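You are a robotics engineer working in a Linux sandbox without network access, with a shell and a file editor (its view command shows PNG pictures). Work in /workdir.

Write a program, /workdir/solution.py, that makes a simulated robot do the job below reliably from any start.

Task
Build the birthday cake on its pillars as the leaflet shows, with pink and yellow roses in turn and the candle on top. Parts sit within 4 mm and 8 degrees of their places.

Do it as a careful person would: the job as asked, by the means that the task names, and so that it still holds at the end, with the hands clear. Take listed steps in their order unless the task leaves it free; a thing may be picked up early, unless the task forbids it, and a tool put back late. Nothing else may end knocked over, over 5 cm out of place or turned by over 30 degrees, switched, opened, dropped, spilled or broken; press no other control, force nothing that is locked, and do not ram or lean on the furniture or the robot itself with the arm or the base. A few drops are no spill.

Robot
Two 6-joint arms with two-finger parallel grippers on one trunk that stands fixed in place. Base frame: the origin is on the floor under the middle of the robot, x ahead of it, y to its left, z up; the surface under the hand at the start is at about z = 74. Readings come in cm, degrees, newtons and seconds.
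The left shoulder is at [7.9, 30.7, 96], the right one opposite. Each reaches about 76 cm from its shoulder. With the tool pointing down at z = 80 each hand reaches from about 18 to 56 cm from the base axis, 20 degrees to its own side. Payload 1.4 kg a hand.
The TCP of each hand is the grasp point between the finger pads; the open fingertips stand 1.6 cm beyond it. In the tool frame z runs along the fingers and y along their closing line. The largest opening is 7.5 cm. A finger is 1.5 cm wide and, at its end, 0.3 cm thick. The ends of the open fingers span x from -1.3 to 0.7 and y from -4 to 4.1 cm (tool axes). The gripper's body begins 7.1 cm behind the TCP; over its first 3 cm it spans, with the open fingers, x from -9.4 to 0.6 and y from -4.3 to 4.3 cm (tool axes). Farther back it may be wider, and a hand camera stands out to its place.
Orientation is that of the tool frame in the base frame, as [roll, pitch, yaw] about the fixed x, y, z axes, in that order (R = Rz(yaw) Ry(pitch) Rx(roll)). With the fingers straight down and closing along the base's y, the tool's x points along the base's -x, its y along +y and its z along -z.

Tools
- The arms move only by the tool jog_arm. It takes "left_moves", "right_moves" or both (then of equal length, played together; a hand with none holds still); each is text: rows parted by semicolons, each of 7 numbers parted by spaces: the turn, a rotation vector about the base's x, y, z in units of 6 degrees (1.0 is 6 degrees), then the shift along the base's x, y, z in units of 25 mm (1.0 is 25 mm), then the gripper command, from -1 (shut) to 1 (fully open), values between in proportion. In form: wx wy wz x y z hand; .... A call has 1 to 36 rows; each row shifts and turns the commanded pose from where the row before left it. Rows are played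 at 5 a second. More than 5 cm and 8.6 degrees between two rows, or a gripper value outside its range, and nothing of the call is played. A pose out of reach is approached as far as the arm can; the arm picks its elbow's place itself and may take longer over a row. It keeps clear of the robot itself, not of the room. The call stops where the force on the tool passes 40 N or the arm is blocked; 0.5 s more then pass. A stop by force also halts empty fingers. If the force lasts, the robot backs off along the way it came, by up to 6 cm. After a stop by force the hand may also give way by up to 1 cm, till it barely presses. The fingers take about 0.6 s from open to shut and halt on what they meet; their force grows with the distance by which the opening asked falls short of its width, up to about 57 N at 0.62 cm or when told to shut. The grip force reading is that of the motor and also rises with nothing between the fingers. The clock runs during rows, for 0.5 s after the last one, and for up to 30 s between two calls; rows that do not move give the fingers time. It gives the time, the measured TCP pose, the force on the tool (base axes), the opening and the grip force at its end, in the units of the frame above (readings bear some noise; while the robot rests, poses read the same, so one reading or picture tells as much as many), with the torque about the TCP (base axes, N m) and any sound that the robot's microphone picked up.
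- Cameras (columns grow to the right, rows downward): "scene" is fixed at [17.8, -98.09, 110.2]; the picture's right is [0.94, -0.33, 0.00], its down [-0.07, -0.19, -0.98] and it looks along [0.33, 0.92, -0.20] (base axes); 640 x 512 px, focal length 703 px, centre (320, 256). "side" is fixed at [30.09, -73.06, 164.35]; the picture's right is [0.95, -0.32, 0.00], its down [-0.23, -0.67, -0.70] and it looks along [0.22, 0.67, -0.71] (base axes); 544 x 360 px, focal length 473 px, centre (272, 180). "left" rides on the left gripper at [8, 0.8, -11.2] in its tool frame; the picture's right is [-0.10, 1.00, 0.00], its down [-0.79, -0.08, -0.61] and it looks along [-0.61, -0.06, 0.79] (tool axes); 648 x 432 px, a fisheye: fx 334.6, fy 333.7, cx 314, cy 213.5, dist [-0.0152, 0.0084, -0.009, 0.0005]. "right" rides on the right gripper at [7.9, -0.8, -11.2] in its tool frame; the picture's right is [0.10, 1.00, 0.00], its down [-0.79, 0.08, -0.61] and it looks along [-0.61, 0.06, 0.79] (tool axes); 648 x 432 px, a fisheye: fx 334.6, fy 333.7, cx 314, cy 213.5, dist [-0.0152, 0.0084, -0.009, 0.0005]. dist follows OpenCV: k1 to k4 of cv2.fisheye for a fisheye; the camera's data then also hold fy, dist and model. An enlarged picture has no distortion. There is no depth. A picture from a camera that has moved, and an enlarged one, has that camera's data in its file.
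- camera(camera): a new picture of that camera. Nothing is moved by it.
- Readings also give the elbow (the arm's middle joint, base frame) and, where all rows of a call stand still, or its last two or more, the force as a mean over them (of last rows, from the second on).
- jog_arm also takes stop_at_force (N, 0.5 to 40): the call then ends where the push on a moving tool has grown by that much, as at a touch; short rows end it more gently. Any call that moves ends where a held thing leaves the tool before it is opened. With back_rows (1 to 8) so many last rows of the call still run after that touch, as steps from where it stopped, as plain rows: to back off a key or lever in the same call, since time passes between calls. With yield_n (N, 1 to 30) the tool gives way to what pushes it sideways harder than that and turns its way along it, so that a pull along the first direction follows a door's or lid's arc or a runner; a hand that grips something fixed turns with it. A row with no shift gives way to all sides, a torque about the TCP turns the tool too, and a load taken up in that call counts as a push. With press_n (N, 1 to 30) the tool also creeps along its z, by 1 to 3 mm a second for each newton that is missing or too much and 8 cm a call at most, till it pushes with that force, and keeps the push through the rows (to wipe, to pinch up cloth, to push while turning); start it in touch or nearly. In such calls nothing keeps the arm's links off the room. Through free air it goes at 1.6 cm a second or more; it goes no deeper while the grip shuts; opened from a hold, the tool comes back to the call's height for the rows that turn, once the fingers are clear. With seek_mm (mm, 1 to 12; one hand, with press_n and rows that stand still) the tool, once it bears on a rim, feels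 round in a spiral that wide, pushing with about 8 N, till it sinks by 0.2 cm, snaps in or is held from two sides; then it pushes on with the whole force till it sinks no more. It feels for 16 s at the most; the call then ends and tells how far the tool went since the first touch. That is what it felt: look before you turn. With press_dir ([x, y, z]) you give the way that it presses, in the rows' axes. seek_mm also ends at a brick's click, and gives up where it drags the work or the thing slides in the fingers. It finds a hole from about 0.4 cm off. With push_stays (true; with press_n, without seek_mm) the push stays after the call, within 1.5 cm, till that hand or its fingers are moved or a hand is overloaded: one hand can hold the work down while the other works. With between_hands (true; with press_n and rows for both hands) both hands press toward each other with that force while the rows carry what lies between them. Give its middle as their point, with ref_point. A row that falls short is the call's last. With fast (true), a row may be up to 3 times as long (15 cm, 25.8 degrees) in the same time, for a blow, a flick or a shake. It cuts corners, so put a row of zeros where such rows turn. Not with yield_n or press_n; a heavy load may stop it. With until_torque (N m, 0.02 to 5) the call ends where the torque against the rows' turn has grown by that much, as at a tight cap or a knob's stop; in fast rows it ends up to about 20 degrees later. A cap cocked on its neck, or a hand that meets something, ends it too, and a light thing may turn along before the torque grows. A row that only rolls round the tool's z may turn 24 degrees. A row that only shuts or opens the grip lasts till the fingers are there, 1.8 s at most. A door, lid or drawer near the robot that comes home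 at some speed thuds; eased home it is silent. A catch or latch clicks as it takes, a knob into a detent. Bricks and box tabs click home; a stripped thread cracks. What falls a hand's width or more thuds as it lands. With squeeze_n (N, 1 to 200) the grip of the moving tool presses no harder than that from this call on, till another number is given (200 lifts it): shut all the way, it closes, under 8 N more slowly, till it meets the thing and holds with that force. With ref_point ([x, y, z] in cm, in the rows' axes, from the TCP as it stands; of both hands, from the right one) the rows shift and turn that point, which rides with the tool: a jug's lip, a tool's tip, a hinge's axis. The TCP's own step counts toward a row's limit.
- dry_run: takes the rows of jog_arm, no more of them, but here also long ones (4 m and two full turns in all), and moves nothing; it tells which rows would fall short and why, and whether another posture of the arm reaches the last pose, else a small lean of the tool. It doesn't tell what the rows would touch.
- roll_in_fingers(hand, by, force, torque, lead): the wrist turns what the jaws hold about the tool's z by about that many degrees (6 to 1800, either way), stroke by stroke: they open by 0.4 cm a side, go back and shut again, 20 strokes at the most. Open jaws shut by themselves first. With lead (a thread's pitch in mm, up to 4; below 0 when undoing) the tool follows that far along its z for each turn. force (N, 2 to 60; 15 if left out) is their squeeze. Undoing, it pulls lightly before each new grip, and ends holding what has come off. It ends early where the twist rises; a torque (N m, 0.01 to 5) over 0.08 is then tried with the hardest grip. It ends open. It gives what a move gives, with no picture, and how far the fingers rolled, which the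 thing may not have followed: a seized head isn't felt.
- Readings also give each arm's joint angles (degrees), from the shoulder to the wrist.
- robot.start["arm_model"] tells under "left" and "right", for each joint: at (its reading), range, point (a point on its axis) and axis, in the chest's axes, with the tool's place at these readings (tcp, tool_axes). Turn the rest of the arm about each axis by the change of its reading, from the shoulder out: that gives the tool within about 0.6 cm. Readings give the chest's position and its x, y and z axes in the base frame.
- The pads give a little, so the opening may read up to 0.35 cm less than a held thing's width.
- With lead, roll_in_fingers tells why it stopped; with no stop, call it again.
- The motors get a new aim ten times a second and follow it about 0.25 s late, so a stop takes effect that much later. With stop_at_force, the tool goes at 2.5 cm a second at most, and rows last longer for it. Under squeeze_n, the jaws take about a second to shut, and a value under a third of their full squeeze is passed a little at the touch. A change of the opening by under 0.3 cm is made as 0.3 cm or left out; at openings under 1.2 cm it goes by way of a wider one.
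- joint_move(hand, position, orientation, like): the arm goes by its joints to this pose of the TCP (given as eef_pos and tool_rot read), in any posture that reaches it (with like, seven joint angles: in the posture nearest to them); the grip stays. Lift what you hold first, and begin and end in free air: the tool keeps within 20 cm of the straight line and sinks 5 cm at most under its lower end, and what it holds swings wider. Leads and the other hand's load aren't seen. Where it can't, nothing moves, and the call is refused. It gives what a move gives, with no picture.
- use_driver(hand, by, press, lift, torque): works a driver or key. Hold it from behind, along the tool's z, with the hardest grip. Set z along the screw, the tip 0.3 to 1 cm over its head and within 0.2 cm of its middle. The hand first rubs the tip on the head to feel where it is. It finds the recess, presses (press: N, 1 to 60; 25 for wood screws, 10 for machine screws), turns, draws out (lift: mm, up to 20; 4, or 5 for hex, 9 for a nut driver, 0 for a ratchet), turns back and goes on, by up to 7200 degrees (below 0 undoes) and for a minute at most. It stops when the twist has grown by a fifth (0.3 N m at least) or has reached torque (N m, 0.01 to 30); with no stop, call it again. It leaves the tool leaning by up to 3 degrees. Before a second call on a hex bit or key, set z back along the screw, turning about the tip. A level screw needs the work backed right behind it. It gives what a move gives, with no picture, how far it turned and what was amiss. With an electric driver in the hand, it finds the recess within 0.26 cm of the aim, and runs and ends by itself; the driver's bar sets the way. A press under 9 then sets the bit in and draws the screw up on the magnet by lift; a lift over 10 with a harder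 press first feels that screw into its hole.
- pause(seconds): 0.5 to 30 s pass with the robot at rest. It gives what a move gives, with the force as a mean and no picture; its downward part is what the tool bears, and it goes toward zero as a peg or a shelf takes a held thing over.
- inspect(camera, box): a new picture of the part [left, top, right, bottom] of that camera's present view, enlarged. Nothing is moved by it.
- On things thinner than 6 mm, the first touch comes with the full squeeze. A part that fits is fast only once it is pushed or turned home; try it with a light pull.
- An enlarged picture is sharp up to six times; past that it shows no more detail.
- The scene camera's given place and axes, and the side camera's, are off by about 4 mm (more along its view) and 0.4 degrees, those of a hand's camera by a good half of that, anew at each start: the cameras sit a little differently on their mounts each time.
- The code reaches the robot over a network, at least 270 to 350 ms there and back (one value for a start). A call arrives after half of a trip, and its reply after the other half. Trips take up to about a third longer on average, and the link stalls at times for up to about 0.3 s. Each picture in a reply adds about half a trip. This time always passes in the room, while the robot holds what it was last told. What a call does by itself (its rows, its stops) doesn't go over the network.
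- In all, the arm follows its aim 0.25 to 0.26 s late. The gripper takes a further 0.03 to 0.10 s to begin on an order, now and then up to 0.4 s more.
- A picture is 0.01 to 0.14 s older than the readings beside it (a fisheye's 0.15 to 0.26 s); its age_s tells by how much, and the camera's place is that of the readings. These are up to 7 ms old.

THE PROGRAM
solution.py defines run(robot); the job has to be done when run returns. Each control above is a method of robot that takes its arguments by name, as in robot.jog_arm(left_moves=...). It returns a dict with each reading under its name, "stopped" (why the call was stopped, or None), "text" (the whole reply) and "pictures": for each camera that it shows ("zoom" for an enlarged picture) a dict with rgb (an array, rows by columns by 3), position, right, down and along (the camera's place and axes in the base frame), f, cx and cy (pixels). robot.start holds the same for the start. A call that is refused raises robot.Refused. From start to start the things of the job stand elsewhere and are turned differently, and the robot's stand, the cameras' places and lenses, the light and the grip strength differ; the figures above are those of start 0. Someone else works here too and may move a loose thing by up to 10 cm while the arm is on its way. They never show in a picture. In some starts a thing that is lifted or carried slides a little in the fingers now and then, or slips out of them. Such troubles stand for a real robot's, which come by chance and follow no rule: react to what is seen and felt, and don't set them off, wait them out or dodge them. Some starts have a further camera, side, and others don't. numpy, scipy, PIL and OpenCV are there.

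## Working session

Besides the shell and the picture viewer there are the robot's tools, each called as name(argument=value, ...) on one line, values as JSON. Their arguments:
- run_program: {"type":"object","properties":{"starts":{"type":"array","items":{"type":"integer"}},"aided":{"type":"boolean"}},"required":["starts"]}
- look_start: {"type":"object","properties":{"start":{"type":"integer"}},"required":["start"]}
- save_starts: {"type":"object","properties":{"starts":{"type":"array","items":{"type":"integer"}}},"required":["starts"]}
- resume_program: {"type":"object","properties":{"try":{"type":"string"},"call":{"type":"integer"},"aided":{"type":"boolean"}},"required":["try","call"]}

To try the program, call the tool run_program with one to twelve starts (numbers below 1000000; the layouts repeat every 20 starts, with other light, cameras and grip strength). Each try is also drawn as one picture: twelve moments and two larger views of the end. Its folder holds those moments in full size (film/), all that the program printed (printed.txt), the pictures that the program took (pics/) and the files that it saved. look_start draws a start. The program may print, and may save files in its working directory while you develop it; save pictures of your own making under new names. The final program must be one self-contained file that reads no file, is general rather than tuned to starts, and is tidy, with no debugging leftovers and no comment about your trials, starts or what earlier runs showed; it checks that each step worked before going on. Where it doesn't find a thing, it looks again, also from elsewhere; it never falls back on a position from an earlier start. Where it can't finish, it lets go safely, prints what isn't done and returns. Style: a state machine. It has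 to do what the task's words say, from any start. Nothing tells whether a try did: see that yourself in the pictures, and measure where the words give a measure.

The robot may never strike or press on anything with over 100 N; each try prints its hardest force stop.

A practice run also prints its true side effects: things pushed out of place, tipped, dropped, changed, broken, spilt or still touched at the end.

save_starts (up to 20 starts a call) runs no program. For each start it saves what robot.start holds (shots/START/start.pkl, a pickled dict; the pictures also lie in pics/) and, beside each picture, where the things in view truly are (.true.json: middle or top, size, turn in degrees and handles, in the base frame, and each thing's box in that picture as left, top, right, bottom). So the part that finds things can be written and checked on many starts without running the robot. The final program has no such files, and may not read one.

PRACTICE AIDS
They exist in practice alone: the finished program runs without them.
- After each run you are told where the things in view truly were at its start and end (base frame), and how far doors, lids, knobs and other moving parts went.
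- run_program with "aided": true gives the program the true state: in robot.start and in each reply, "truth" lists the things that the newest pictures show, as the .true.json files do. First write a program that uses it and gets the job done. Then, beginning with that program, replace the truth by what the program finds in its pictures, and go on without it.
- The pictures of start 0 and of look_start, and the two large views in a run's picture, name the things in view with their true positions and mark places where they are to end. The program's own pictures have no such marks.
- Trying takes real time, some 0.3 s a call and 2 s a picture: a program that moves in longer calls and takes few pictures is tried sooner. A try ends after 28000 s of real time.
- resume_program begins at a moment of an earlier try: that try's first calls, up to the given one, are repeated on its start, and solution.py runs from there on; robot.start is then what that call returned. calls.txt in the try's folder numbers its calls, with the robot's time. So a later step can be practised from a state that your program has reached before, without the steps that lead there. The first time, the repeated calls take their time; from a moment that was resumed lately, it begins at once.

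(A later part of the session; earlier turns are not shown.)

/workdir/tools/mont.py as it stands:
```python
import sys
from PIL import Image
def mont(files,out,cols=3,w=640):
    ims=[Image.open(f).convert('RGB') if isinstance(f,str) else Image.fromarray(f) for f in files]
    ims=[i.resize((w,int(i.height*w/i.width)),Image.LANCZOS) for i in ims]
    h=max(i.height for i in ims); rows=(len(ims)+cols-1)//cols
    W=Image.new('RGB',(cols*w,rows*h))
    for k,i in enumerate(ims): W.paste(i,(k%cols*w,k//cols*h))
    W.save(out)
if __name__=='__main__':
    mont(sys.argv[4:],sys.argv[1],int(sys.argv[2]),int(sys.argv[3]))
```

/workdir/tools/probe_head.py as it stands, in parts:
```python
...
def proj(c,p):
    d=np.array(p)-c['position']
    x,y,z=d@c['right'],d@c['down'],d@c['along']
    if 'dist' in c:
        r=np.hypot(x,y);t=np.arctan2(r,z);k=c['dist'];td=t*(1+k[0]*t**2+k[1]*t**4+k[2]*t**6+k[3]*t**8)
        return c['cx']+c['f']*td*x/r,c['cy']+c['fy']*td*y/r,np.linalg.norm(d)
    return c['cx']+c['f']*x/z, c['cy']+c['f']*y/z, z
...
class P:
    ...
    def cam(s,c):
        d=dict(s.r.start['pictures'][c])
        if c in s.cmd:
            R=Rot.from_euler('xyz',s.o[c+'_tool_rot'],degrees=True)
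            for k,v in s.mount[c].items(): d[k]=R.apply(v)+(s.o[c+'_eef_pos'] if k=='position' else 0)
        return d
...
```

View /tmp/m.png

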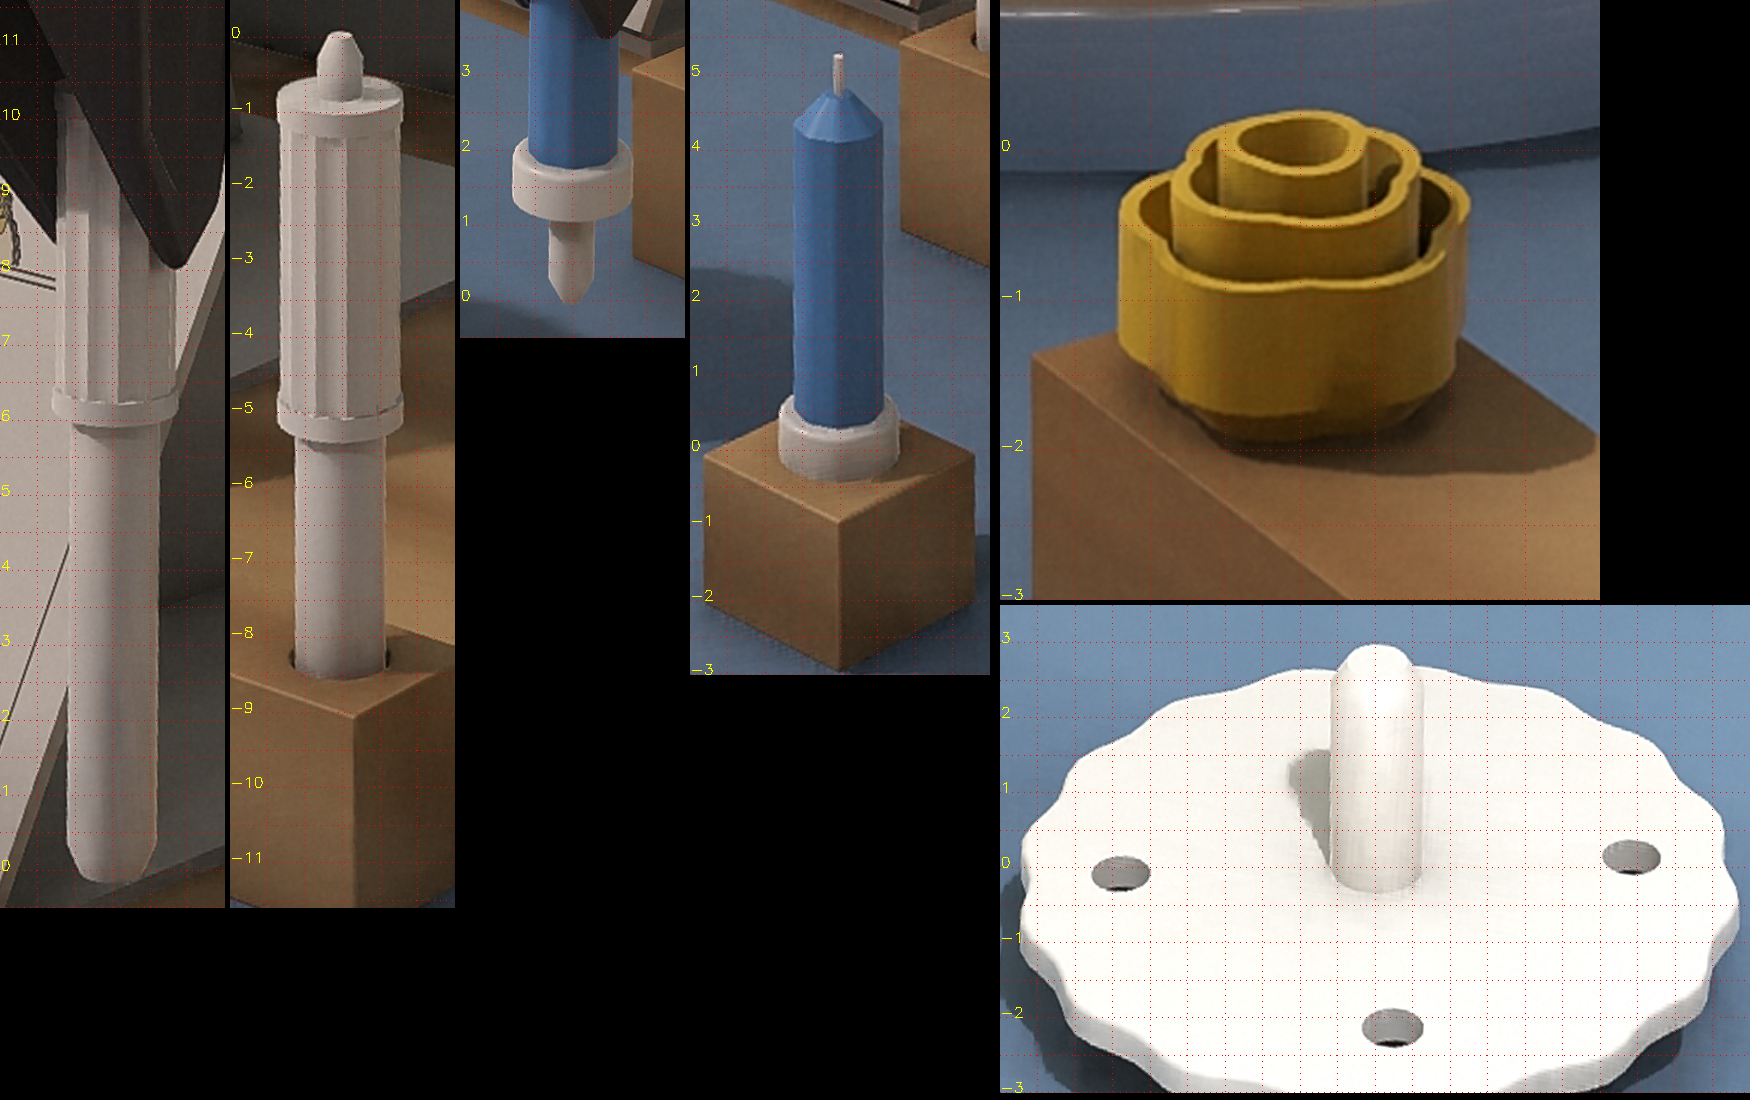

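```bash
mkdir -p /workdir/src; cd /workdir; cat > src/10_geometry.py <<'E'
"""Builds the birthday cake in the leaflet's order: pillars, pink roses, yellow roses, plate, top tier, candle.

The arms' readings are too rough for the pegs, so each grasp and each insertion is steered by sight:
solid models of the kit are fitted to the outlines in the pictures, which tells where the hands, the
held part and its seat truly are. Lengths are in cm; poses are 4 x 4 matrices in the base frame.
"""
import itertools
from collections import namedtuple

import cv2
import numpy as np
from scipy.spatial import ConvexHull
from scipy.spatial.transform import Rotation

UP = np.array([0.0, 0.0, 1.0])
norm = np.linalg.norm


# ---------------------------------------------------------------- poses

def unit(v):
    return v / np.maximum(norm(v, axis=-1, keepdims=True), 1e-9)


def turn(vector):
    return Rotation.from_rotvec(vector).as_matrix()


def turn_vector(matrix):
    return Rotation.from_matrix(matrix).as_rotvec()


def yawed(degrees):
    return turn(np.radians(degrees) * UP)


def heading(vector):
    return np.degrees(np.arctan2(vector[1], vector[0]))


def wrapped(angle, period=360.0):
    return (angle + period / 2) % period - period / 2


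def pose(position=(0, 0, 0), axes=None):
    T = np.eye(4)
    T[:3, 3] = position
    if axes is not None:
        T[:3, :3] = axes
    return T


def inverse(T):
    return pose(-T[:3, 3] @ T[:3, :3], T[:3, :3].T)


def carried(T, points):
    return np.asarray(points, float) @ T[:3, :3].T + T[:3, 3]


def shifted(T, by):
    return pose(T[:3, 3] + by, T[:3, :3])


def swing(a, b):
    """The smallest turn that takes direction a to direction b."""
    axis = np.cross(a, b)
    return turn(unit(axis) * np.arctan2(norm(axis), a @ b))


def lean(T):
    """Degrees between a pose's z axis and the vertical."""
    return np.degrees(np.arccos(np.clip(T[2, 2], -1, 1)))


class Frame:
    """A pose, which may ride on another frame."""

    def __init__(self, local=None, parent=None):
        self.local = pose() if local is None else local
        self.parent = parent

    @property
    def T(self):
        return self.local if self.parent is None else self.parent.T @ self.local

    @T.setter
    def T(self, T):
        self.local = T if self.parent is None else inverse(self.parent.T) @ T

    @property
    def position(self):
        return self.T[:3, 3]

    def attach(self, parent):
        T = self.T
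        self.parent = parent
        self.T = T

    def rides_on(self, frame):
        return self is frame or (self.parent is not None and self.parent.rides_on(frame))


# ---------------------------------------------------------------- solid models

# Each colour as log brightness, log(red / green) and log(green / blue). Only the steps from one colour
# to the next are looked for, which a camera's exposure and colour cast leave alone.
COLOURS = {
    "white": (0.0, 0.0, 0.0), "cream": (-0.1, 0.04, 0.22), "wood": (-0.4, 0.27, 0.48),
    "blue": (-0.6, -0.32, -0.27), "wax": (-0.6, -0.6, -0.42), "pink": (-0.3, 0.42, -0.17),
    "rose": (-0.6, 0.8, -0.3), "yellow": (-0.6, 0.25, 1.3), "silver": (-0.3, 0.0, 0.0),
    "hole": (-1.2, 0.2, 0.5), "pink hole": (-1.3, 0.7, -0.1), "shade": (-0.45, 0.0, 0.0),
    "black": (-1.4, 0.0, 0.0),
}
COLOUR_NAMES = list(COLOURS)
COLOUR_TABLE = np.array(list(COLOURS.values()))


class Solid:
    """A convex piece of one colour. slack is how far its real outline may stray; None keeps it out of fits."""

    def __init__(self, points, colour, slack=0.01):
        points = np.asarray(points, float)
        hull = ConvexHull(points)
        self.colour, self.slack = COLOUR_NAMES.index(colour), slack
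        self.points = points[hull.vertices]
        self.centre = (points.min(0) + points.max(0)) / 2
        self.radius = norm(points - self.centre, axis=1).max()
        self.planes = np.unique(hull.equations.round(6), axis=0)
        ends, faces = [], []
        for face, neighbours in enumerate(hull.neighbors):
            for corner, other in enumerate(neighbours):
                pair = hull.equations[[face, other]]
                if face < other and np.abs(pair[0] - pair[1]).max() > 1e-5:
                    a, b = points[np.delete(hull.simplices[face], corner)]
                    cuts = np.linspace(a, b, int(norm(b - a) / 1.5) + 2)
                    ends += list(zip(cuts, cuts[1:]))
                    faces += [pair] * (len(cuts) - 1)
        self.edges, self.edge_faces = np.array(ends), np.array(faces)

    def outline(self, eye):
        """The edges that bound the piece as seen from eye."""
        facing = self.edge_faces @ np.append(eye, 1) > 0
        return self.edges[facing[:, 0] != facing[:, 1]]

    def hit(self, eye, rays):
        """How far each ray from eye runs before it enters the piece; infinite where it misses."""
        rate = rays @ self.planes[:, :3].T
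        reach = -(self.planes @ np.append(eye, 1)) / np.where(np.abs(rate) < 1e-9, 1e-9, rate)
        enter = np.where(rate < -1e-9, reach, -np.inf).max(1)
        leave = np.where(rate < -1e-9, np.inf, reach).min(1)
        return np.where((enter < leave) & (enter > 0), enter, np.inf)

    def distance(self, points):
        """A lower bound of each point's distance from the piece; negative inside."""
        return (points @ self.planes[:, :3].T + self.planes[:, 3]).max(-1)


def block(x, y, z, colour, slack=0.01):
    return Solid(list(itertools.product(x, y, z)), colour, slack)


def lathe(profile, colour, slack=0.01, at=(0, 0)):
    """A convex solid of revolution from (radius, height) pairs."""
    sides = 24 + 4 * int(max(r for r, _ in profile))
    angles = np.arange(sides) * 2 * np.pi / sides
    return Solid([(at[0] + r * np.cos(a), at[1] + r * np.sin(a), z) for r, z in profile for a in angles], colour, slack)


def hole(radius, z, at=(0, 0), colour="hole"):
    return lathe([(radius, z), (radius, z + 0.004)], colour, 0.005, at)


def on_ring(radius, degrees):
    return [radius * yawed(a)[:2, 0] for a in degrees]


class Body(Frame):
    def __init__(self, name, solids, local=None, parent=None):
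        super().__init__(local, parent)
        self.name, self.solids = name, solids


# The board's frame lies in the middle of its top, with x across it toward the pillar racks.
ROSE_SLOTS = [(-10, side * y, 2.0) for side in (1, -1) for y in (16, 22.5, 29)]
PILLAR_SLOTS = [(10, side * y, 3.0) for side in (1, -1) for y in (23, 29)]
CANDLE_SLOT = (0, -29, 2.0)
PLATE_STAND = (0, 22, 1.2)
BOARD_THICKNESS = 0.8

# The cake's frame lies in the middle of its top; each part's frame lies at its foot.
CAKE_HEIGHT = 7.2
PILLAR_HOLES = on_ring(3.394, range(45, 360, 90))
ROSE_HOLES = on_ring(6.3, range(30, 360, 60))


def board_solids():
    solids = [block((-14, 14), (-33, 33), (-BOARD_THICKNESS, 0), "blue", 0.04),
              block((-1.3, 1.3), (-30.3, -27.7), (0, 2), "wood", 0.02),
              lathe([(2, 0), (2, PLATE_STAND[2])], "wood", 0.02, PLATE_STAND)]
    for side in (1, -1):
        solids.append(block((-11.3, -8.7), (side * 14.7, side * 30.3), (0, 2), "wood", 0.02))
        solids.append(block((8.7, 11.3), (side * 21.7, side * 30.3), (0, 3), "wood", 0.02))
    solids += [hole(0.38, slot[2], slot) for slot in ROSE_SLOTS + [CANDLE_SLOT]]
    return solids + [hole(0.68, slot[2], slot) for slot in PILLAR_SLOTS]


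def cake_solids():
    return ([lathe([(10, -7.2), (10, -6.2)], "silver", None), lathe([(8, -6.2), (8, 0)], "cream", 0.04),
             lathe([(8.3, -6.2), (8.5, -5.85), (8.3, -5.5)], "pink", None),
             lathe([(8.1, -0.5), (8.25, -0.27), (8.1, -0.05)], "pink", 0.08)]
            + [hole(0.65, 0, at) for at in PILLAR_HOLES] + [hole(0.35, 0, at) for at in ROSE_HOLES])


def pillar_solids():
    return [lathe([(0.4, 0), (0.6, 0.45), (0.6, 6.2)], "white"), lathe([(0.83, 6.2), (0.83, 6.5)], "white"),
            lathe([(0.79, 6.5), (0.79, 10.2)], "white", 0.025), lathe([(0.83, 10.2), (0.83, 10.5)], "white"),
            lathe([(0.3, 10.5), (0.3, 10.9), (0.15, 11.3)], "white")]


def rose_solids(colour):
    return [lathe([(0.12, 0), (0.3, 0.4), (0.3, 1.6)], "white"), lathe([(0.7, 1.6), (1.0, 1.95)], colour, 0.04),
            lathe([(1.13, 1.95), (1.13, 2.8)], colour, 0.05), lathe([(0.8, 2.8), (0.8, 3.05)], colour, 0.05),
            lathe([(0.45, 3.05), (0.45, 3.25)], colour, 0.05)]


def plate_solids():
    return ([lathe([(4.7, 0), (4.7, 0.4)], "white", 0.08), lathe([(0.6, 0.4), (0.6, 2.7), (0.35, 3.1)], "white")]
            + [hole(0.39, 0.4, at, "shade") for at in PILLAR_HOLES])


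def tier_solids():
    beads = [lathe([(0.26, 4.45), (0.26, 4.65), (0.12, 4.78)], "cream", None, at) for at in on_ring(2.6, range(0, 360, 10))]
    return [lathe([(2.8, 0), (2.8, 4.5)], "pink"), hole(0.35, 4.5, colour="pink hole")] + beads


def candle_solids():
    return [lathe([(0.12, 0), (0.3, 0.4), (0.3, 1.4)], "white"), lathe([(0.8, 1.4), (0.8, 2.0)], "white"),
            lathe([(0.6, 2.0), (0.6, 5.7), (0.2, 6.2)], "wax")]
E
cat > src/20_vision.py <<'E'


# ---------------------------------------------------------------- pictures

class View:
    """A picture, with the frame of the camera that took it."""

    def __init__(self, picture, camera):
        self.picture, self.camera = picture, camera
        self.rgb = np.asarray(picture["rgb"], np.float32)
        self.size = np.array(self.rgb.shape[1::-1])
        self.f = picture["f"]
        self.layers = {}

    def project(self, points):
        x, y, z = np.moveaxis(carried(inverse(self.camera.T), points), -1, 0)
        p = self.picture
        if p.get("model") == "fisheye":
            r = np.hypot(x, y) + 1e-9
            angle = np.arctan2(r, z)
            inner = np.minimum(angle, 1.2)
            scale = angle * (1 + sum(k * inner ** (2 * i + 2) for i, k in enumerate(p["dist"]))) / r
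        else:
            scale = 1 / np.maximum(z, 0.05)
        return np.stack([p["cx"] - 0.5 + self.f * x * scale, p["cy"] - 0.5 + p.get("fy", self.f) * y * scale], -1)

    def slope(self, points):
        """How the pixel of each point moves with the point (N x 2 x 3)."""
        return np.stack([self.project(points + step) - self.project(points - step) for step in np.eye(3) * 0.01], -1) / 0.02

    def shows(self, pixels, margin=5):
        inside = np.all((pixels > margin) & (pixels < self.size - 1 - margin), -1)
        if self.picture.get("model") == "fisheye":
            inside &= norm(pixels - (self.picture["cx"], self.picture["cy"]), axis=-1) < 0.99 * self.f
        return inside

    def colours(self, pixels, blur):
        """The picture, blurred, at these pixels (rows x columns x 2), in the terms of COLOURS."""
        if blur not in self.layers:
            r, g, b = cv2.split(np.log(cv2.GaussianBlur(self.rgb, (0, 0), blur) + 8))
            self.layers[blur] = cv2.merge([(r + g + b) / 3, r - g, g - b])
        return cv2.remap(self.layers[blur], pixels.astype(np.float32), None, cv2.INTER_LINEAR,
                         borderMode=cv2.BORDER_REPLICATE)


def first_hits(eye, targets, bodies):
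    """For the rays from eye through the targets: the distance, body index and colour of what each meets first."""
    rays = unit(targets - eye)
    depth, owner, colour = np.full(len(rays), np.inf), np.full(len(rays), -1), np.full(len(rays), -1)
    for index, body in enumerate(bodies):
        back = inverse(body.T)
        origin, local = carried(back, eye), rays @ back[:3, :3].T
        for solid in body.solids:
            to_centre = solid.centre - origin
            near = np.flatnonzero((local @ to_centre) ** 2 > to_centre @ to_centre - solid.radius ** 2)
            if len(near):
                reach = solid.hit(origin, local[near])
                nearer = reach < depth[near]
                near = near[nearer]
                depth[near], owner[near], colour[near] = reach[nearer], index, solid.colour
    return depth, owner, colour


class Outline:
    """Points along the visible outlines of some bodies in a view, with the colour step to expect at each."""

    SPACING = 5.0

    def __init__(self, view, bodies, world):
        self.view, self.bodies = view, bodies
        eye = view.camera.position
        edges, tags = [np.zeros((0, 2, 3))], [np.zeros((0, 6))]
        for index, body in enumerate(bodies):
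            T = body.T
            origin = carried(inverse(T), eye)
            for solid in body.solids:
                if solid.slack is not None:
                    edges.append(carried(T, solid.outline(origin)))
                    tags.append(np.tile([index, solid.colour, solid.slack, *carried(T, solid.points.mean(0))],
                                        (len(edges[-1]), 1)))
        edges, tags = np.concatenate(edges), np.concatenate(tags)
        ends = view.project(edges)
        lengths = norm(ends[:, 1] - ends[:, 0], axis=1) * view.shows(ends, -100).all(1)
        total = np.cumsum(lengths)
        marks = np.arange(self.SPACING / 2, lengths.sum() - 1e-6, self.SPACING)
        on = np.searchsorted(total, marks)
        edges, tags = edges[on], tags[on]
        along = edges[:, 0] - edges[:, 1]
        points = edges[:, 1] + along * ((total[on] - marks) / lengths[on])[:, None]
        outward = unit(np.cross(along, points - eye))
        outward *= np.sign(np.sum(outward * (points - tags[:, 3:]), 1))[:, None]
        pixels, slope = view.project(points), view.slope(points)
        normals = unit(np.einsum("nij,nj->ni", slope, along))[:, ::-1] * (1, -1)
        gain = np.einsum("ni,nij,nj->n", normals, slope, outward)
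        normals *= np.sign(gain)[:, None]
        gain = np.maximum(np.abs(gain), 1e-3)

        everything = bodies + [body for body in world if body not in bodies]
        aside = outward * (2.0 / gain)[:, None]
        _, inner_owner, inner = first_hits(eye, points - aside, everything)
        depth, outer_owner, outer = first_hits(eye, points + aside, everything)
        owner = tags[:, 0].astype(int)
        open_sight = first_hits(eye, points + 0.02 * outward, everything)[0] > norm(points - eye, axis=1) - 0.3
        keep = (view.shows(pixels) & open_sight & (inner_owner == owner) & (inner == tags[:, 1]) & (outer != inner)
                & ((outer_owner == owner) | (depth > norm(points - eye, axis=1) - 1.5))
                & (outer != COLOUR_NAMES.index("silver")) & (outer != COLOUR_NAMES.index("black")))
        self.points, self.pixels, self.normals, self.slope = points[keep], pixels[keep], normals[keep], slope[keep]
        self.owner, self.slack = owner[keep], (tags[:, 2] * gain)[keep]
        self.inner, self.outer = inner[keep], outer[keep]
        # Past the kit lies the wooden table, or else something pale: the leaflet or a wall.
        self.steps = [COLOUR_TABLE[self.inner] - COLOUR_TABLE[np.where(self.outer < 0, COLOUR_NAMES.index(name), self.outer)]
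                      for name in ("wood", "white")]

    def __len__(self):
        return len(self.points)

    def match(self, seen):
        """How well the colour steps seen (N x M x 3) agree with those expected, from 0 to 1."""
        best = 0
        for step in self.steps:
            # Shading upsets brightness, so it counts only where it makes the edge.
            dark = (self.inner >= COLOUR_NAMES.index("hole"))[:, None]
            weights = np.where(dark, (1, 0.1, 0.1), (0.02, 1, 1))
            size = np.sum(weights * step ** 2, 1)[:, None]
            miss = np.einsum("nmc,nc->nm", (seen - step[:, None].astype(np.float32)) ** 2, weights.astype(np.float32))
            best = np.maximum(best, (size - miss) / (size + 0.005))
        return best

    def agreement(self, pixels, scale):
        """match() with the points moved to other pixels (N x M x 2), judged over about scale pixels."""
        across = scale * self.normals[:, None]
        seen = self.view.colours(pixels - across, scale / 2) - self.view.colours(pixels + across, scale / 2)
        return np.where(self.view.shows(pixels, 0), self.match(seen), 0.3)

    def edges(self, reach):
        """Candidate edges along each point's normal: their offsets in pixels and their merits (both N x M)."""
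        offsets = np.arange(-reach - 3, reach + 3.1, 0.5)
        line = self.pixels[:, None] + offsets[:, None] * self.normals[:, None]
        tangent = self.normals[:, None, ::-1] * (1, -1)
        profile = np.mean([self.view.colours(line + k * tangent, 0.8) for k in (-1.5, 0, 1.5)], 0)
        sharp = norm((profile[:, 2:] - profile[:, :-2]) * (1, 0.6, 0.6), axis=2)
        before, here, after = sharp[:, 4:-6], sharp[:, 5:-5], sharp[:, 6:-4]
        seen = (profile[:, :-12] + profile[:, 2:-10] - profile[:, 10:-2] - profile[:, 12:]) / 2
        peak = (here >= before) & (here > after)
        strongest = cv2.dilate(np.ascontiguousarray(here), np.ones((1, 11), np.uint8))
        merit = peak * self.match(seen) * here / (strongest + 0.01)
        return offsets[6:-6] + peak * 0.25 * (after - before) / np.maximum(2 * here - before - after, 1e-6), merit

    def motion(self, free):
        """How each point's pixel moves with the free frame's parameters (N x 2 x K)."""
        sense = np.array([body.rides_on(free.frame) for body in self.bodies], float)[self.owner]
        sense -= self.view.camera.rides_on(free.frame)
        arms = self.points - carried(free.frame.T, free.pivot)
        twists = free.twists()
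        moves = np.cross(twists[None, :, :3], arms[:, None]) + twists[None, :, 3:]
        return np.einsum("n,nij,nkj->nik", sense, self.slope, moves)


class Free:
    """Lets a fit move a frame: by about so many cm and degrees, along and about some axes through a pivot."""

    def __init__(self, frame, cm, degrees, pivot=(0, 0, 0), axes=None):
        self.frame, self.pivot = frame, pivot
        axes = np.eye(3) if axes is None else axes
        spread = np.r_[np.radians(degrees) * np.ones(3), cm * np.ones(3)]
        self.basis = (np.kron(np.eye(2), axes.T) * spread[:, None])[spread > 0]
        self.spent = np.zeros(len(self.basis))
        self.covariance = np.eye(len(self.basis))

    def twists(self):
        return self.basis

    def move(self, amounts):
        twist, T = amounts @ self.basis, self.frame.T
        pivot, R = carried(T, self.pivot), turn(twist[:3])
        self.frame.T = pose(pivot - R @ pivot + twist[3:], R) @ T
        self.spent += amounts

    def doubt(self, point=(0, 0, 0)):
        """The standard deviation (cm) that the fit leaves in this point of the frame, in its worst direction."""
        arm = self.frame.T[:3, :3] @ (np.asarray(point) - self.pivot)
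        moves = np.cross(self.basis[:, :3], arm) + self.basis[:, 3:]
        return np.sqrt(np.linalg.eigvalsh(moves.T @ self.covariance @ moves)[-1])


def search(views, bodies, world, free):
    """Moves one frame to where the outlines agree best with the views: trial poses, from coarse to fine."""
    dice = np.random.default_rng(0)
    spread = np.eye(len(free.spent))
    for _ in range(2):
        outlines = [o for o in (Outline(view, bodies, world) for view in views) if len(o)]
        motions = [o.motion(free) for o in outlines]
        across = [np.einsum("ni,nik->nk", o.normals, m) for o, m in zip(outlines, motions)]
        count = sum(np.count_nonzero(np.abs(a).sum(1)) for a in across)
        if count < 8:
            return
        stiffness = sum(a.T @ a for a in across) / count
        best = np.zeros(len(free.spent))
        for _ in range(4):
            scale = 2.5 * 2 ** np.clip(np.round(np.log2(np.sqrt(np.trace(stiffness @ spread)) / 5 + 1e-9)), 0, 3)
            trials = np.vstack([best, dice.multivariate_normal(best, spread, 300)])
            scores = sum(o.agreement(o.pixels[:, None] + np.swapaxes(m @ trials.T, 1, 2), scale).sum(0)
                         for o, m in zip(outlines, motions)) / count
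            leaders = trials[np.argsort(0.003 * np.sum((trials + free.spent) ** 2, 1) - scores)[:20]]
            spread = 0.25 * spread + 0.75 * np.atleast_2d(np.cov(leaders.T))
            best = leaders[0]
        free.move(best)


def refine(views, bodies, world, frees):
    """Fits the free frames together to the edges in the views, to a fraction of a pixel."""
    cuts = np.cumsum([0] + [len(free.spent) for free in frees])
    for widths in ((5, 4, 3, 2), (2.5, 2, 1.5, 1.2), (1.2, 1, 1)):
        outlines = [o for o in (Outline(view, bodies, world) for view in views) if len(o)]
        if not outlines:
            return
        J = np.vstack([np.hstack([np.einsum("ni,nik->nk", o.normals, o.motion(free)) for free in frees]) for o in outlines])
        offsets, merit = (np.vstack(part) for part in zip(*(o.edges(10) for o in outlines)))
        slack = np.concatenate([o.slack for o in outlines])
        spent = np.concatenate([free.spent for free in frees])
        step, rows = np.zeros(len(spent)), np.arange(len(J))
        for width in widths:
            likely = merit * np.exp(-0.5 * (offsets - (J @ step)[:, None]) ** 2 / (width ** 2 + 2 * slack[:, None] ** 2))
            chosen = likely.argmax(1)
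            weights = 0.3 * likely[rows, chosen] / (0.25 * width ** 2 + slack ** 2)
            covariance = np.linalg.inv(J.T @ (J * weights[:, None]) + np.eye(len(spent)))
            step = covariance @ (J.T @ (weights * offsets[rows, chosen]) - spent)
        for free, a, b in zip(frees, cuts, cuts[1:]):
            free.move(step[a:b])
            free.covariance = covariance[a:b, a:b]


def support(views, bodies, world):
    """The share of the bodies' outlines that the views bear out, and the number of points that it rests on."""
    found = []
    for outline in (Outline(view, bodies, world) for view in views):
        if len(outline):
            offsets, merit = outline.edges(8)
            found += list(np.any((merit > 0.2) & (np.abs(offsets) < 1.2 + 1.5 * outline.slack[:, None]), 1))
    return (np.mean(found) if found else 0.0), len(found)
E
cat > tools/dev.py <<'E'
import sys,glob,pickle,time,json
sys.path.insert(0,'/workdir/tools')
for f in sorted(glob.glob('/workdir/src/[1-8]*.py')): exec(compile(open(f).read(),f,'exec'))
from mont import mont
np.set_printoptions(suppress=True,linewidth=200,precision=2)
def overlay(view,bodies,world,k=1.5,flip=False):
    im=cv2.resize(view.rgb.astype(np.uint8),None,fx=k,fy=k,interpolation=cv2.INTER_CUBIC)
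    o=Outline(view,bodies,world)
    if len(o):
        off,m=o.edges(8);ok=np.any((m>.2)&(np.abs(off)<1.2+1.5*o.slack[:,None]),1)
        for p,g in zip(o.pixels,ok): cv2.circle(im,tuple(np.round(((p+.5)*k-.5)*16).astype(int).tolist()),20,(0,255,0) if g else (255,0,0),-1,cv2.LINE_AA,4)
    return im[::-1,::-1] if flip else im
def picT(c): return pose(c['position'],Rotation.from_matrix(np.array([c['right'],c['down'],c['along']]).T).as_matrix())
def true_world():
    B=Body('board',board_solids(),pose((55.3,0,74.8)));C=Body('cake',cake_solids(),pose((53.3,0,82)))
    ps=pillar_solids();rs={c:rose_solids(c) for c in('rose','yellow')}
    W=[B,C]+[Body('pillar',ps,pose(carried(B.T,s)-3*UP)) for s in PILLAR_SLOTS]+[Body('rose',rs[c],pose(carried(B.T,s)-1.6*UP)) for s,c in zip(ROSE_SLOTS,['rose','yellow']*3)]
    return W+[Body('plate',plate_solids(),pose((55.3,22,76))),Body('tier',tier_solids(),pose((55.3,-19,74.8))),Body('candle',candle_solids(),pose((55.3,-29,75.4)))]
E
cat > /tmp/a.py <<'E'
exec(open('/workdir/tools/dev.py').read())
W=true_world();ims=[];out=[]
for s in (1,19):
  L=pickle.load(open(f'runs/005_start{s}/log.pkl','rb'))
  for h in ('right','left'):
    for l in L:
        if l['cam']!=h or l['tag'].endswith(('_shut','_up')) or 'dist' not in l['pic']: continue
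        T=pose(l['read'][h+'_eef_pos'],Rotation.from_euler('xyz',l['read'][h+'_tool_rot'],degrees=True).as_matrix())
        hand=Frame(T);cam=Frame(inverse(T)@picT(l['pic']),hand);v=View(l['pic'],cam)
        t=time.time();fr=Free(hand,.4,3);search([v],W,W,fr);t1=time.time();refine([v],W,W,[fr]);t2=time.time()
        print(s,h,'%-13s'%l['tag'],hand.position-T[:3,3],np.degrees(turn_vector(T[:3,:3].T@hand.T[:3,:3])),'%.2f %d'%support([v],W,W),'%.3f'%fr.doubt(),np.array(l['read'][h+'_joint angles']).astype(int)[[0,1,3,4,5,6]],'%.1f %.1f'%(t1-t,t2-t1))
        if s==1 and l['tag'] in('home','rose_hover','plate_hover'): ims.append(overlay(v,W,W,flip=True))
        out.append((l['pic'],cam.T))
mont(ims,'/tmp/m.png',2,900);pickle.dump(out,open('/tmp/loc.pkl','wb'))
E
python3 /tmp/a.py
```

```text
1 right home          [-0.1   0.23  0.41] [-1.06 -2.67 -0.17] 0.86 500 0.051 [  7  -3 120  25  88  -2] 0.2 0.1
1 right pillar_hover  [-0.08  0.15  0.37] [-1.14 -2.49 -0.07] 0.80 283 0.042 [ 6 44 72 24 89  0] 0.1 0.1
1 right pillar_at     [-0.07  0.07  0.36] [-1.14 -2.41 -0.06] 0.72 316 0.031 [ 6 54 61 25 89  0] 0.1 0.1
1 right rose_hover    [-0.14  0.21  0.49] [-1.4  -2.16  0.27] 0.78 668 0.029 [ 14  12 137  -6  98  11] 0.2 0.1
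1 right rose_at       [-0.16  0.25  0.48] [-1.37 -2.07  0.17] 0.75 683 0.023 [ 13  22 131 -11  98  10] 0.2 0.1
1 right candle_hover  [ 0.03 -0.14  0.43] [-1.21 -2.48  0.18] 0.78 429 0.027 [  1  26 112   3  91   1] 0.1 0.1
1 right candle_at     [-0.03  0.05  0.42] [-1.2  -2.43  0.08] 0.75 429 0.021 [  1  36 105   0  91   1] 0.1 0.1
1 right tier_hover    [-0.02  0.2   0.34] [-1.79 -1.91  0.31] 0.74 552 0.018 [ 16  33 107   3 103  17] 0.2 0.1
1 right tier_at       [-0.04  0.16  0.31] [-1.76 -1.9   0.23] 0.74 555 0.016 [ 15  42  99   1 102  16] 0.2 0.1
1 right cake          [-0.17  0.44  0.25] [-1.05 -2.07 -0.32] 0.91 418 0.055 [30 37 66 37 90  0] 0.1 0.1
1 right cake          [-0.13  0.39  0.26] [-0.92 -2.23 -0.33] 0.87 417 0.048 [28 43 60 38 89  0] 0.1 0.1
1 right cake          [-0.22  0.3   0.32] [-0.82 -2.24 -0.34] 0.81 501 0.027 [28 45 69 27 89  0] 0.1 0.1
1 right cake          [-0.11  0.21  0.33] [ 0.17 -2.26 -0.95] 0.76 412 0.031 [ 22  56  51  38  67 -29] 0.1 0.1
1 right cake          [-0.03  0.17  0.23] [ 0.79 -2.15 -1.01] 0.84 405 0.048 [ 16  47  47  62  62 -47] 0.1 0.1
1 right cake          [ 0.    0.21 -0.03] [-0.24 -2.72 -0.44] 0.82 534 0.049 [ 22  35  58  67  82 -21] 0.1 0.1
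1 right cake          [-0.11  0.38 -0.08] [-0.94 -2.69 -0.14] 0.77 678 0.056 [15 24 69 76 89 -4] 0.2 0.1
1 right park          [ 0.    0.06 -0.04] [-1.28 -2.58  0.15] 0.88 633 0.068 [ 0 10 89 69 89  0] 0.2 0.1
1 left home          [-0.37 -0.16  0.31] [ 1.17 -1.73  1.73] 0.81 521 0.050 [  7  -3 120  25  88  -2] 0.1 0.1
1 left plate_hover   [-0.3 -0.   0.4] [ 1.24 -1.44  1.72] 0.72 558 0.018 [  9  30 110   1  89   0] 0.1 0.1
1 left plate_at      [-0.28  0.25  0.42] [ 1.05 -1.22  1.56] 0.66 561 0.019 [  9  40 103   0  89   0] 0.2 0.1
1 left cake          [-0.41 -0.05  0.23] [ 0.83 -0.98  1.83] 0.86 438 0.048 [31 37 67 37 90  0] 0.1 0.1
1 left cake          [-0.19  0.09  0.23] [ 1.09 -0.84  1.87] 0.83 430 0.048 [28 43 60 37 89  0] 0.1 0.1
1 left cake          [-0.37  0.1   0.27] [ 0.89 -0.93  1.88] 0.76 485 0.026 [28 45 69 27 89  0] 0.1 0.1
1 left cake          [-0.27  0.2   0.25] [ 0.25 -1.58  2.18] 0.75 414 0.029 [ 22  56  51  38  67 -30] 0.1 0.1
1 left cake          [-0.02  0.1   0.27] [-0.12 -1.72  1.98] 0.77 393 0.048 [ 17  46  49  61  62 -47] 0.1 0.1
1 left cake          [0.06 0.04 0.04] [ 0.7  -1.72  1.58] 0.71 526 0.054 [ 22  34  59  67  82 -21] 0.2 0.1
1 left cake          [-0.12 -0.2   0.1 ] [ 1.28 -1.5   1.47] 0.81 678 0.056 [15 24 70 75 88 -4] 0.2 0.1
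1 left park          [-0.16 -0.08  0.2 ] [ 1.48 -1.63  1.26] 0.85 594 0.069 [ 0 11 89 69 90  0] 0.2 0.1
19 right home          [-0.41  0.29 -0.2 ] [-1.34  0.98 -1.2 ] 0.82 561 0.048 [  7  -3 119  25  88  -1] 0.2 0.1
19 right pillar_hover  [-0.32  0.11 -0.26] [-1.22  1.02 -1.05] 0.81 309 0.040 [ 6 45 71 25 89  0] 0.1 0.1
19 right pillar_at     [-0.26  0.08 -0.3 ] [-1.43  1.32 -1.08] 0.74 341 0.029 [ 6 55 59 26 89  0] 0.1 0.1
19 right rose_hover    [-0.45  0.16 -0.14] [-0.88  1.18 -1.38] 0.74 678 0.029 [ 14  12 136  -5  98  11] 0.2 0.1
19 right rose_at       [-0.48  0.22 -0.11] [-0.9   1.33 -1.44] 0.69 704 0.025 [ 13  22 131 -11  98  10] 0.2 0.1
19 right candle_hover  [-0.31  0.17 -0.21] [-1.26  1.2  -1.03] 0.76 489 0.025 [  1  27 111   2  90   1] 0.1 0.1
19 right candle_at     [-0.32  0.25 -0.22] [-1.28  1.1  -1.07] 0.71 457 0.021 [  1  36 104   1  90   1] 0.1 0.1
19 right tier_hover    [-0.25  0.1  -0.25] [-0.85  1.49 -1.67] 0.77 553 0.018 [ 16  33 106   4 103  17] 0.1 0.1
19 right tier_at       [-0.24  0.1  -0.3 ] [-0.86  1.46 -1.6 ] 0.70 586 0.015 [ 15  42  99   2 102  16] 0.2 0.1
19 right cake          [-0.34 -0.24 -0.31] [-0.82  1.26 -1.49] 0.85 453 0.051 [31 37 66 38 90  1] 0.1 0.1
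19 right cake          [-0.2  -0.33 -0.36] [-1.15  1.24 -1.51] 0.83 468 0.045 [29 43 61 37 89  0] 0.1 0.1
19 right cake          [-0.23 -0.35 -0.31] [-1.05  1.32 -1.49] 0.77 510 0.031 [29 45 69 27 89  0] 0.1 0.1
19 right cake          [-0.2  -0.42 -0.2 ] [-1.6   0.33 -0.85] 0.76 428 0.031 [ 22  56  50  38  67 -29] 0.1 0.1
19 right cake          [-0.06 -0.5  -0.01] [-1.65 -0.28 -0.42] 0.79 395 0.051 [ 17  47  47  62  62 -46] 0.1 0.1
19 right cake          [-0.23 -0.33 -0.17] [-1.5   0.22 -0.98] 0.74 540 0.054 [ 22  35  58  68  82 -21] 0.2 0.1
19 right cake          [-0.28  0.26  0.13] [-1.38  0.92 -1.07] 0.72 682 0.064 [15 24 69 76 89 -4] 0.2 0.1
19 right park          [-0.29  0.39  0.18] [-1.53  0.83 -0.91] 0.83 631 0.075 [ 0 10 89 70 90  0] 0.2 0.1
19 left home          [-0.11 -0.19 -0.24] [-0.42  1.02 -1.34] 0.83 503 0.049 [  7  -3 119  25  88  -1] 0.1 0.1
19 left plate_hover   [-0.03 -0.07 -0.21] [-0.45  1.07 -1.43] 0.75 604 0.016 [  8  30 111   0  89   0] 0.2 0.1
19 left plate_at      [-0.03 -0.04 -0.21] [-0.48  1.16 -1.54] 0.65 575 0.020 [  9  39 104  -1  89   0] 0.2 0.1
19 left cake          [-0.18  0.09 -0.26] [-0.76  1.43 -1.1 ] 0.85 461 0.045 [31 37 67 36 90  0] 0.1 0.1
19 left cake          [-0.31  0.01 -0.22] [-0.8   1.47 -1.13] 0.85 453 0.040 [28 43 62 36 89  0] 0.1 0.1
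19 left cake          [-0.27  0.04 -0.28] [-0.74  1.42 -1.1 ] 0.79 496 0.023 [29 45 70 26 89  0] 0.1 0.1
19 left cake          [-0.32  0.05 -0.38] [ 0.16  1.45 -1.64] 0.79 441 0.028 [ 22  56  51  38  67 -30] 0.1 0.1
19 left cake          [-0.44  0.12 -0.19] [ 0.29  1.47 -1.94] 0.86 406 0.045 [ 16  47  47  62  62 -47] 0.1 0.1
19 left cake          [-0.27  0.08 -0.28] [-0.29  1.15 -1.57] 0.73 569 0.048 [ 22  34  58  67  82 -21] 0.1 0.1
19 left cake          [-0.15 -0.22 -0.  ] [-0.5   1.13 -1.3 ] 0.81 691 0.053 [15 23 71 75 89 -4] 0.2 0.1
19 left park          [-0.06 -0.24 -0.04] [-0.35  0.85 -1.42] 0.85 582 0.066 [ 0 11 89 69 89  0] 0.2 0.1
```

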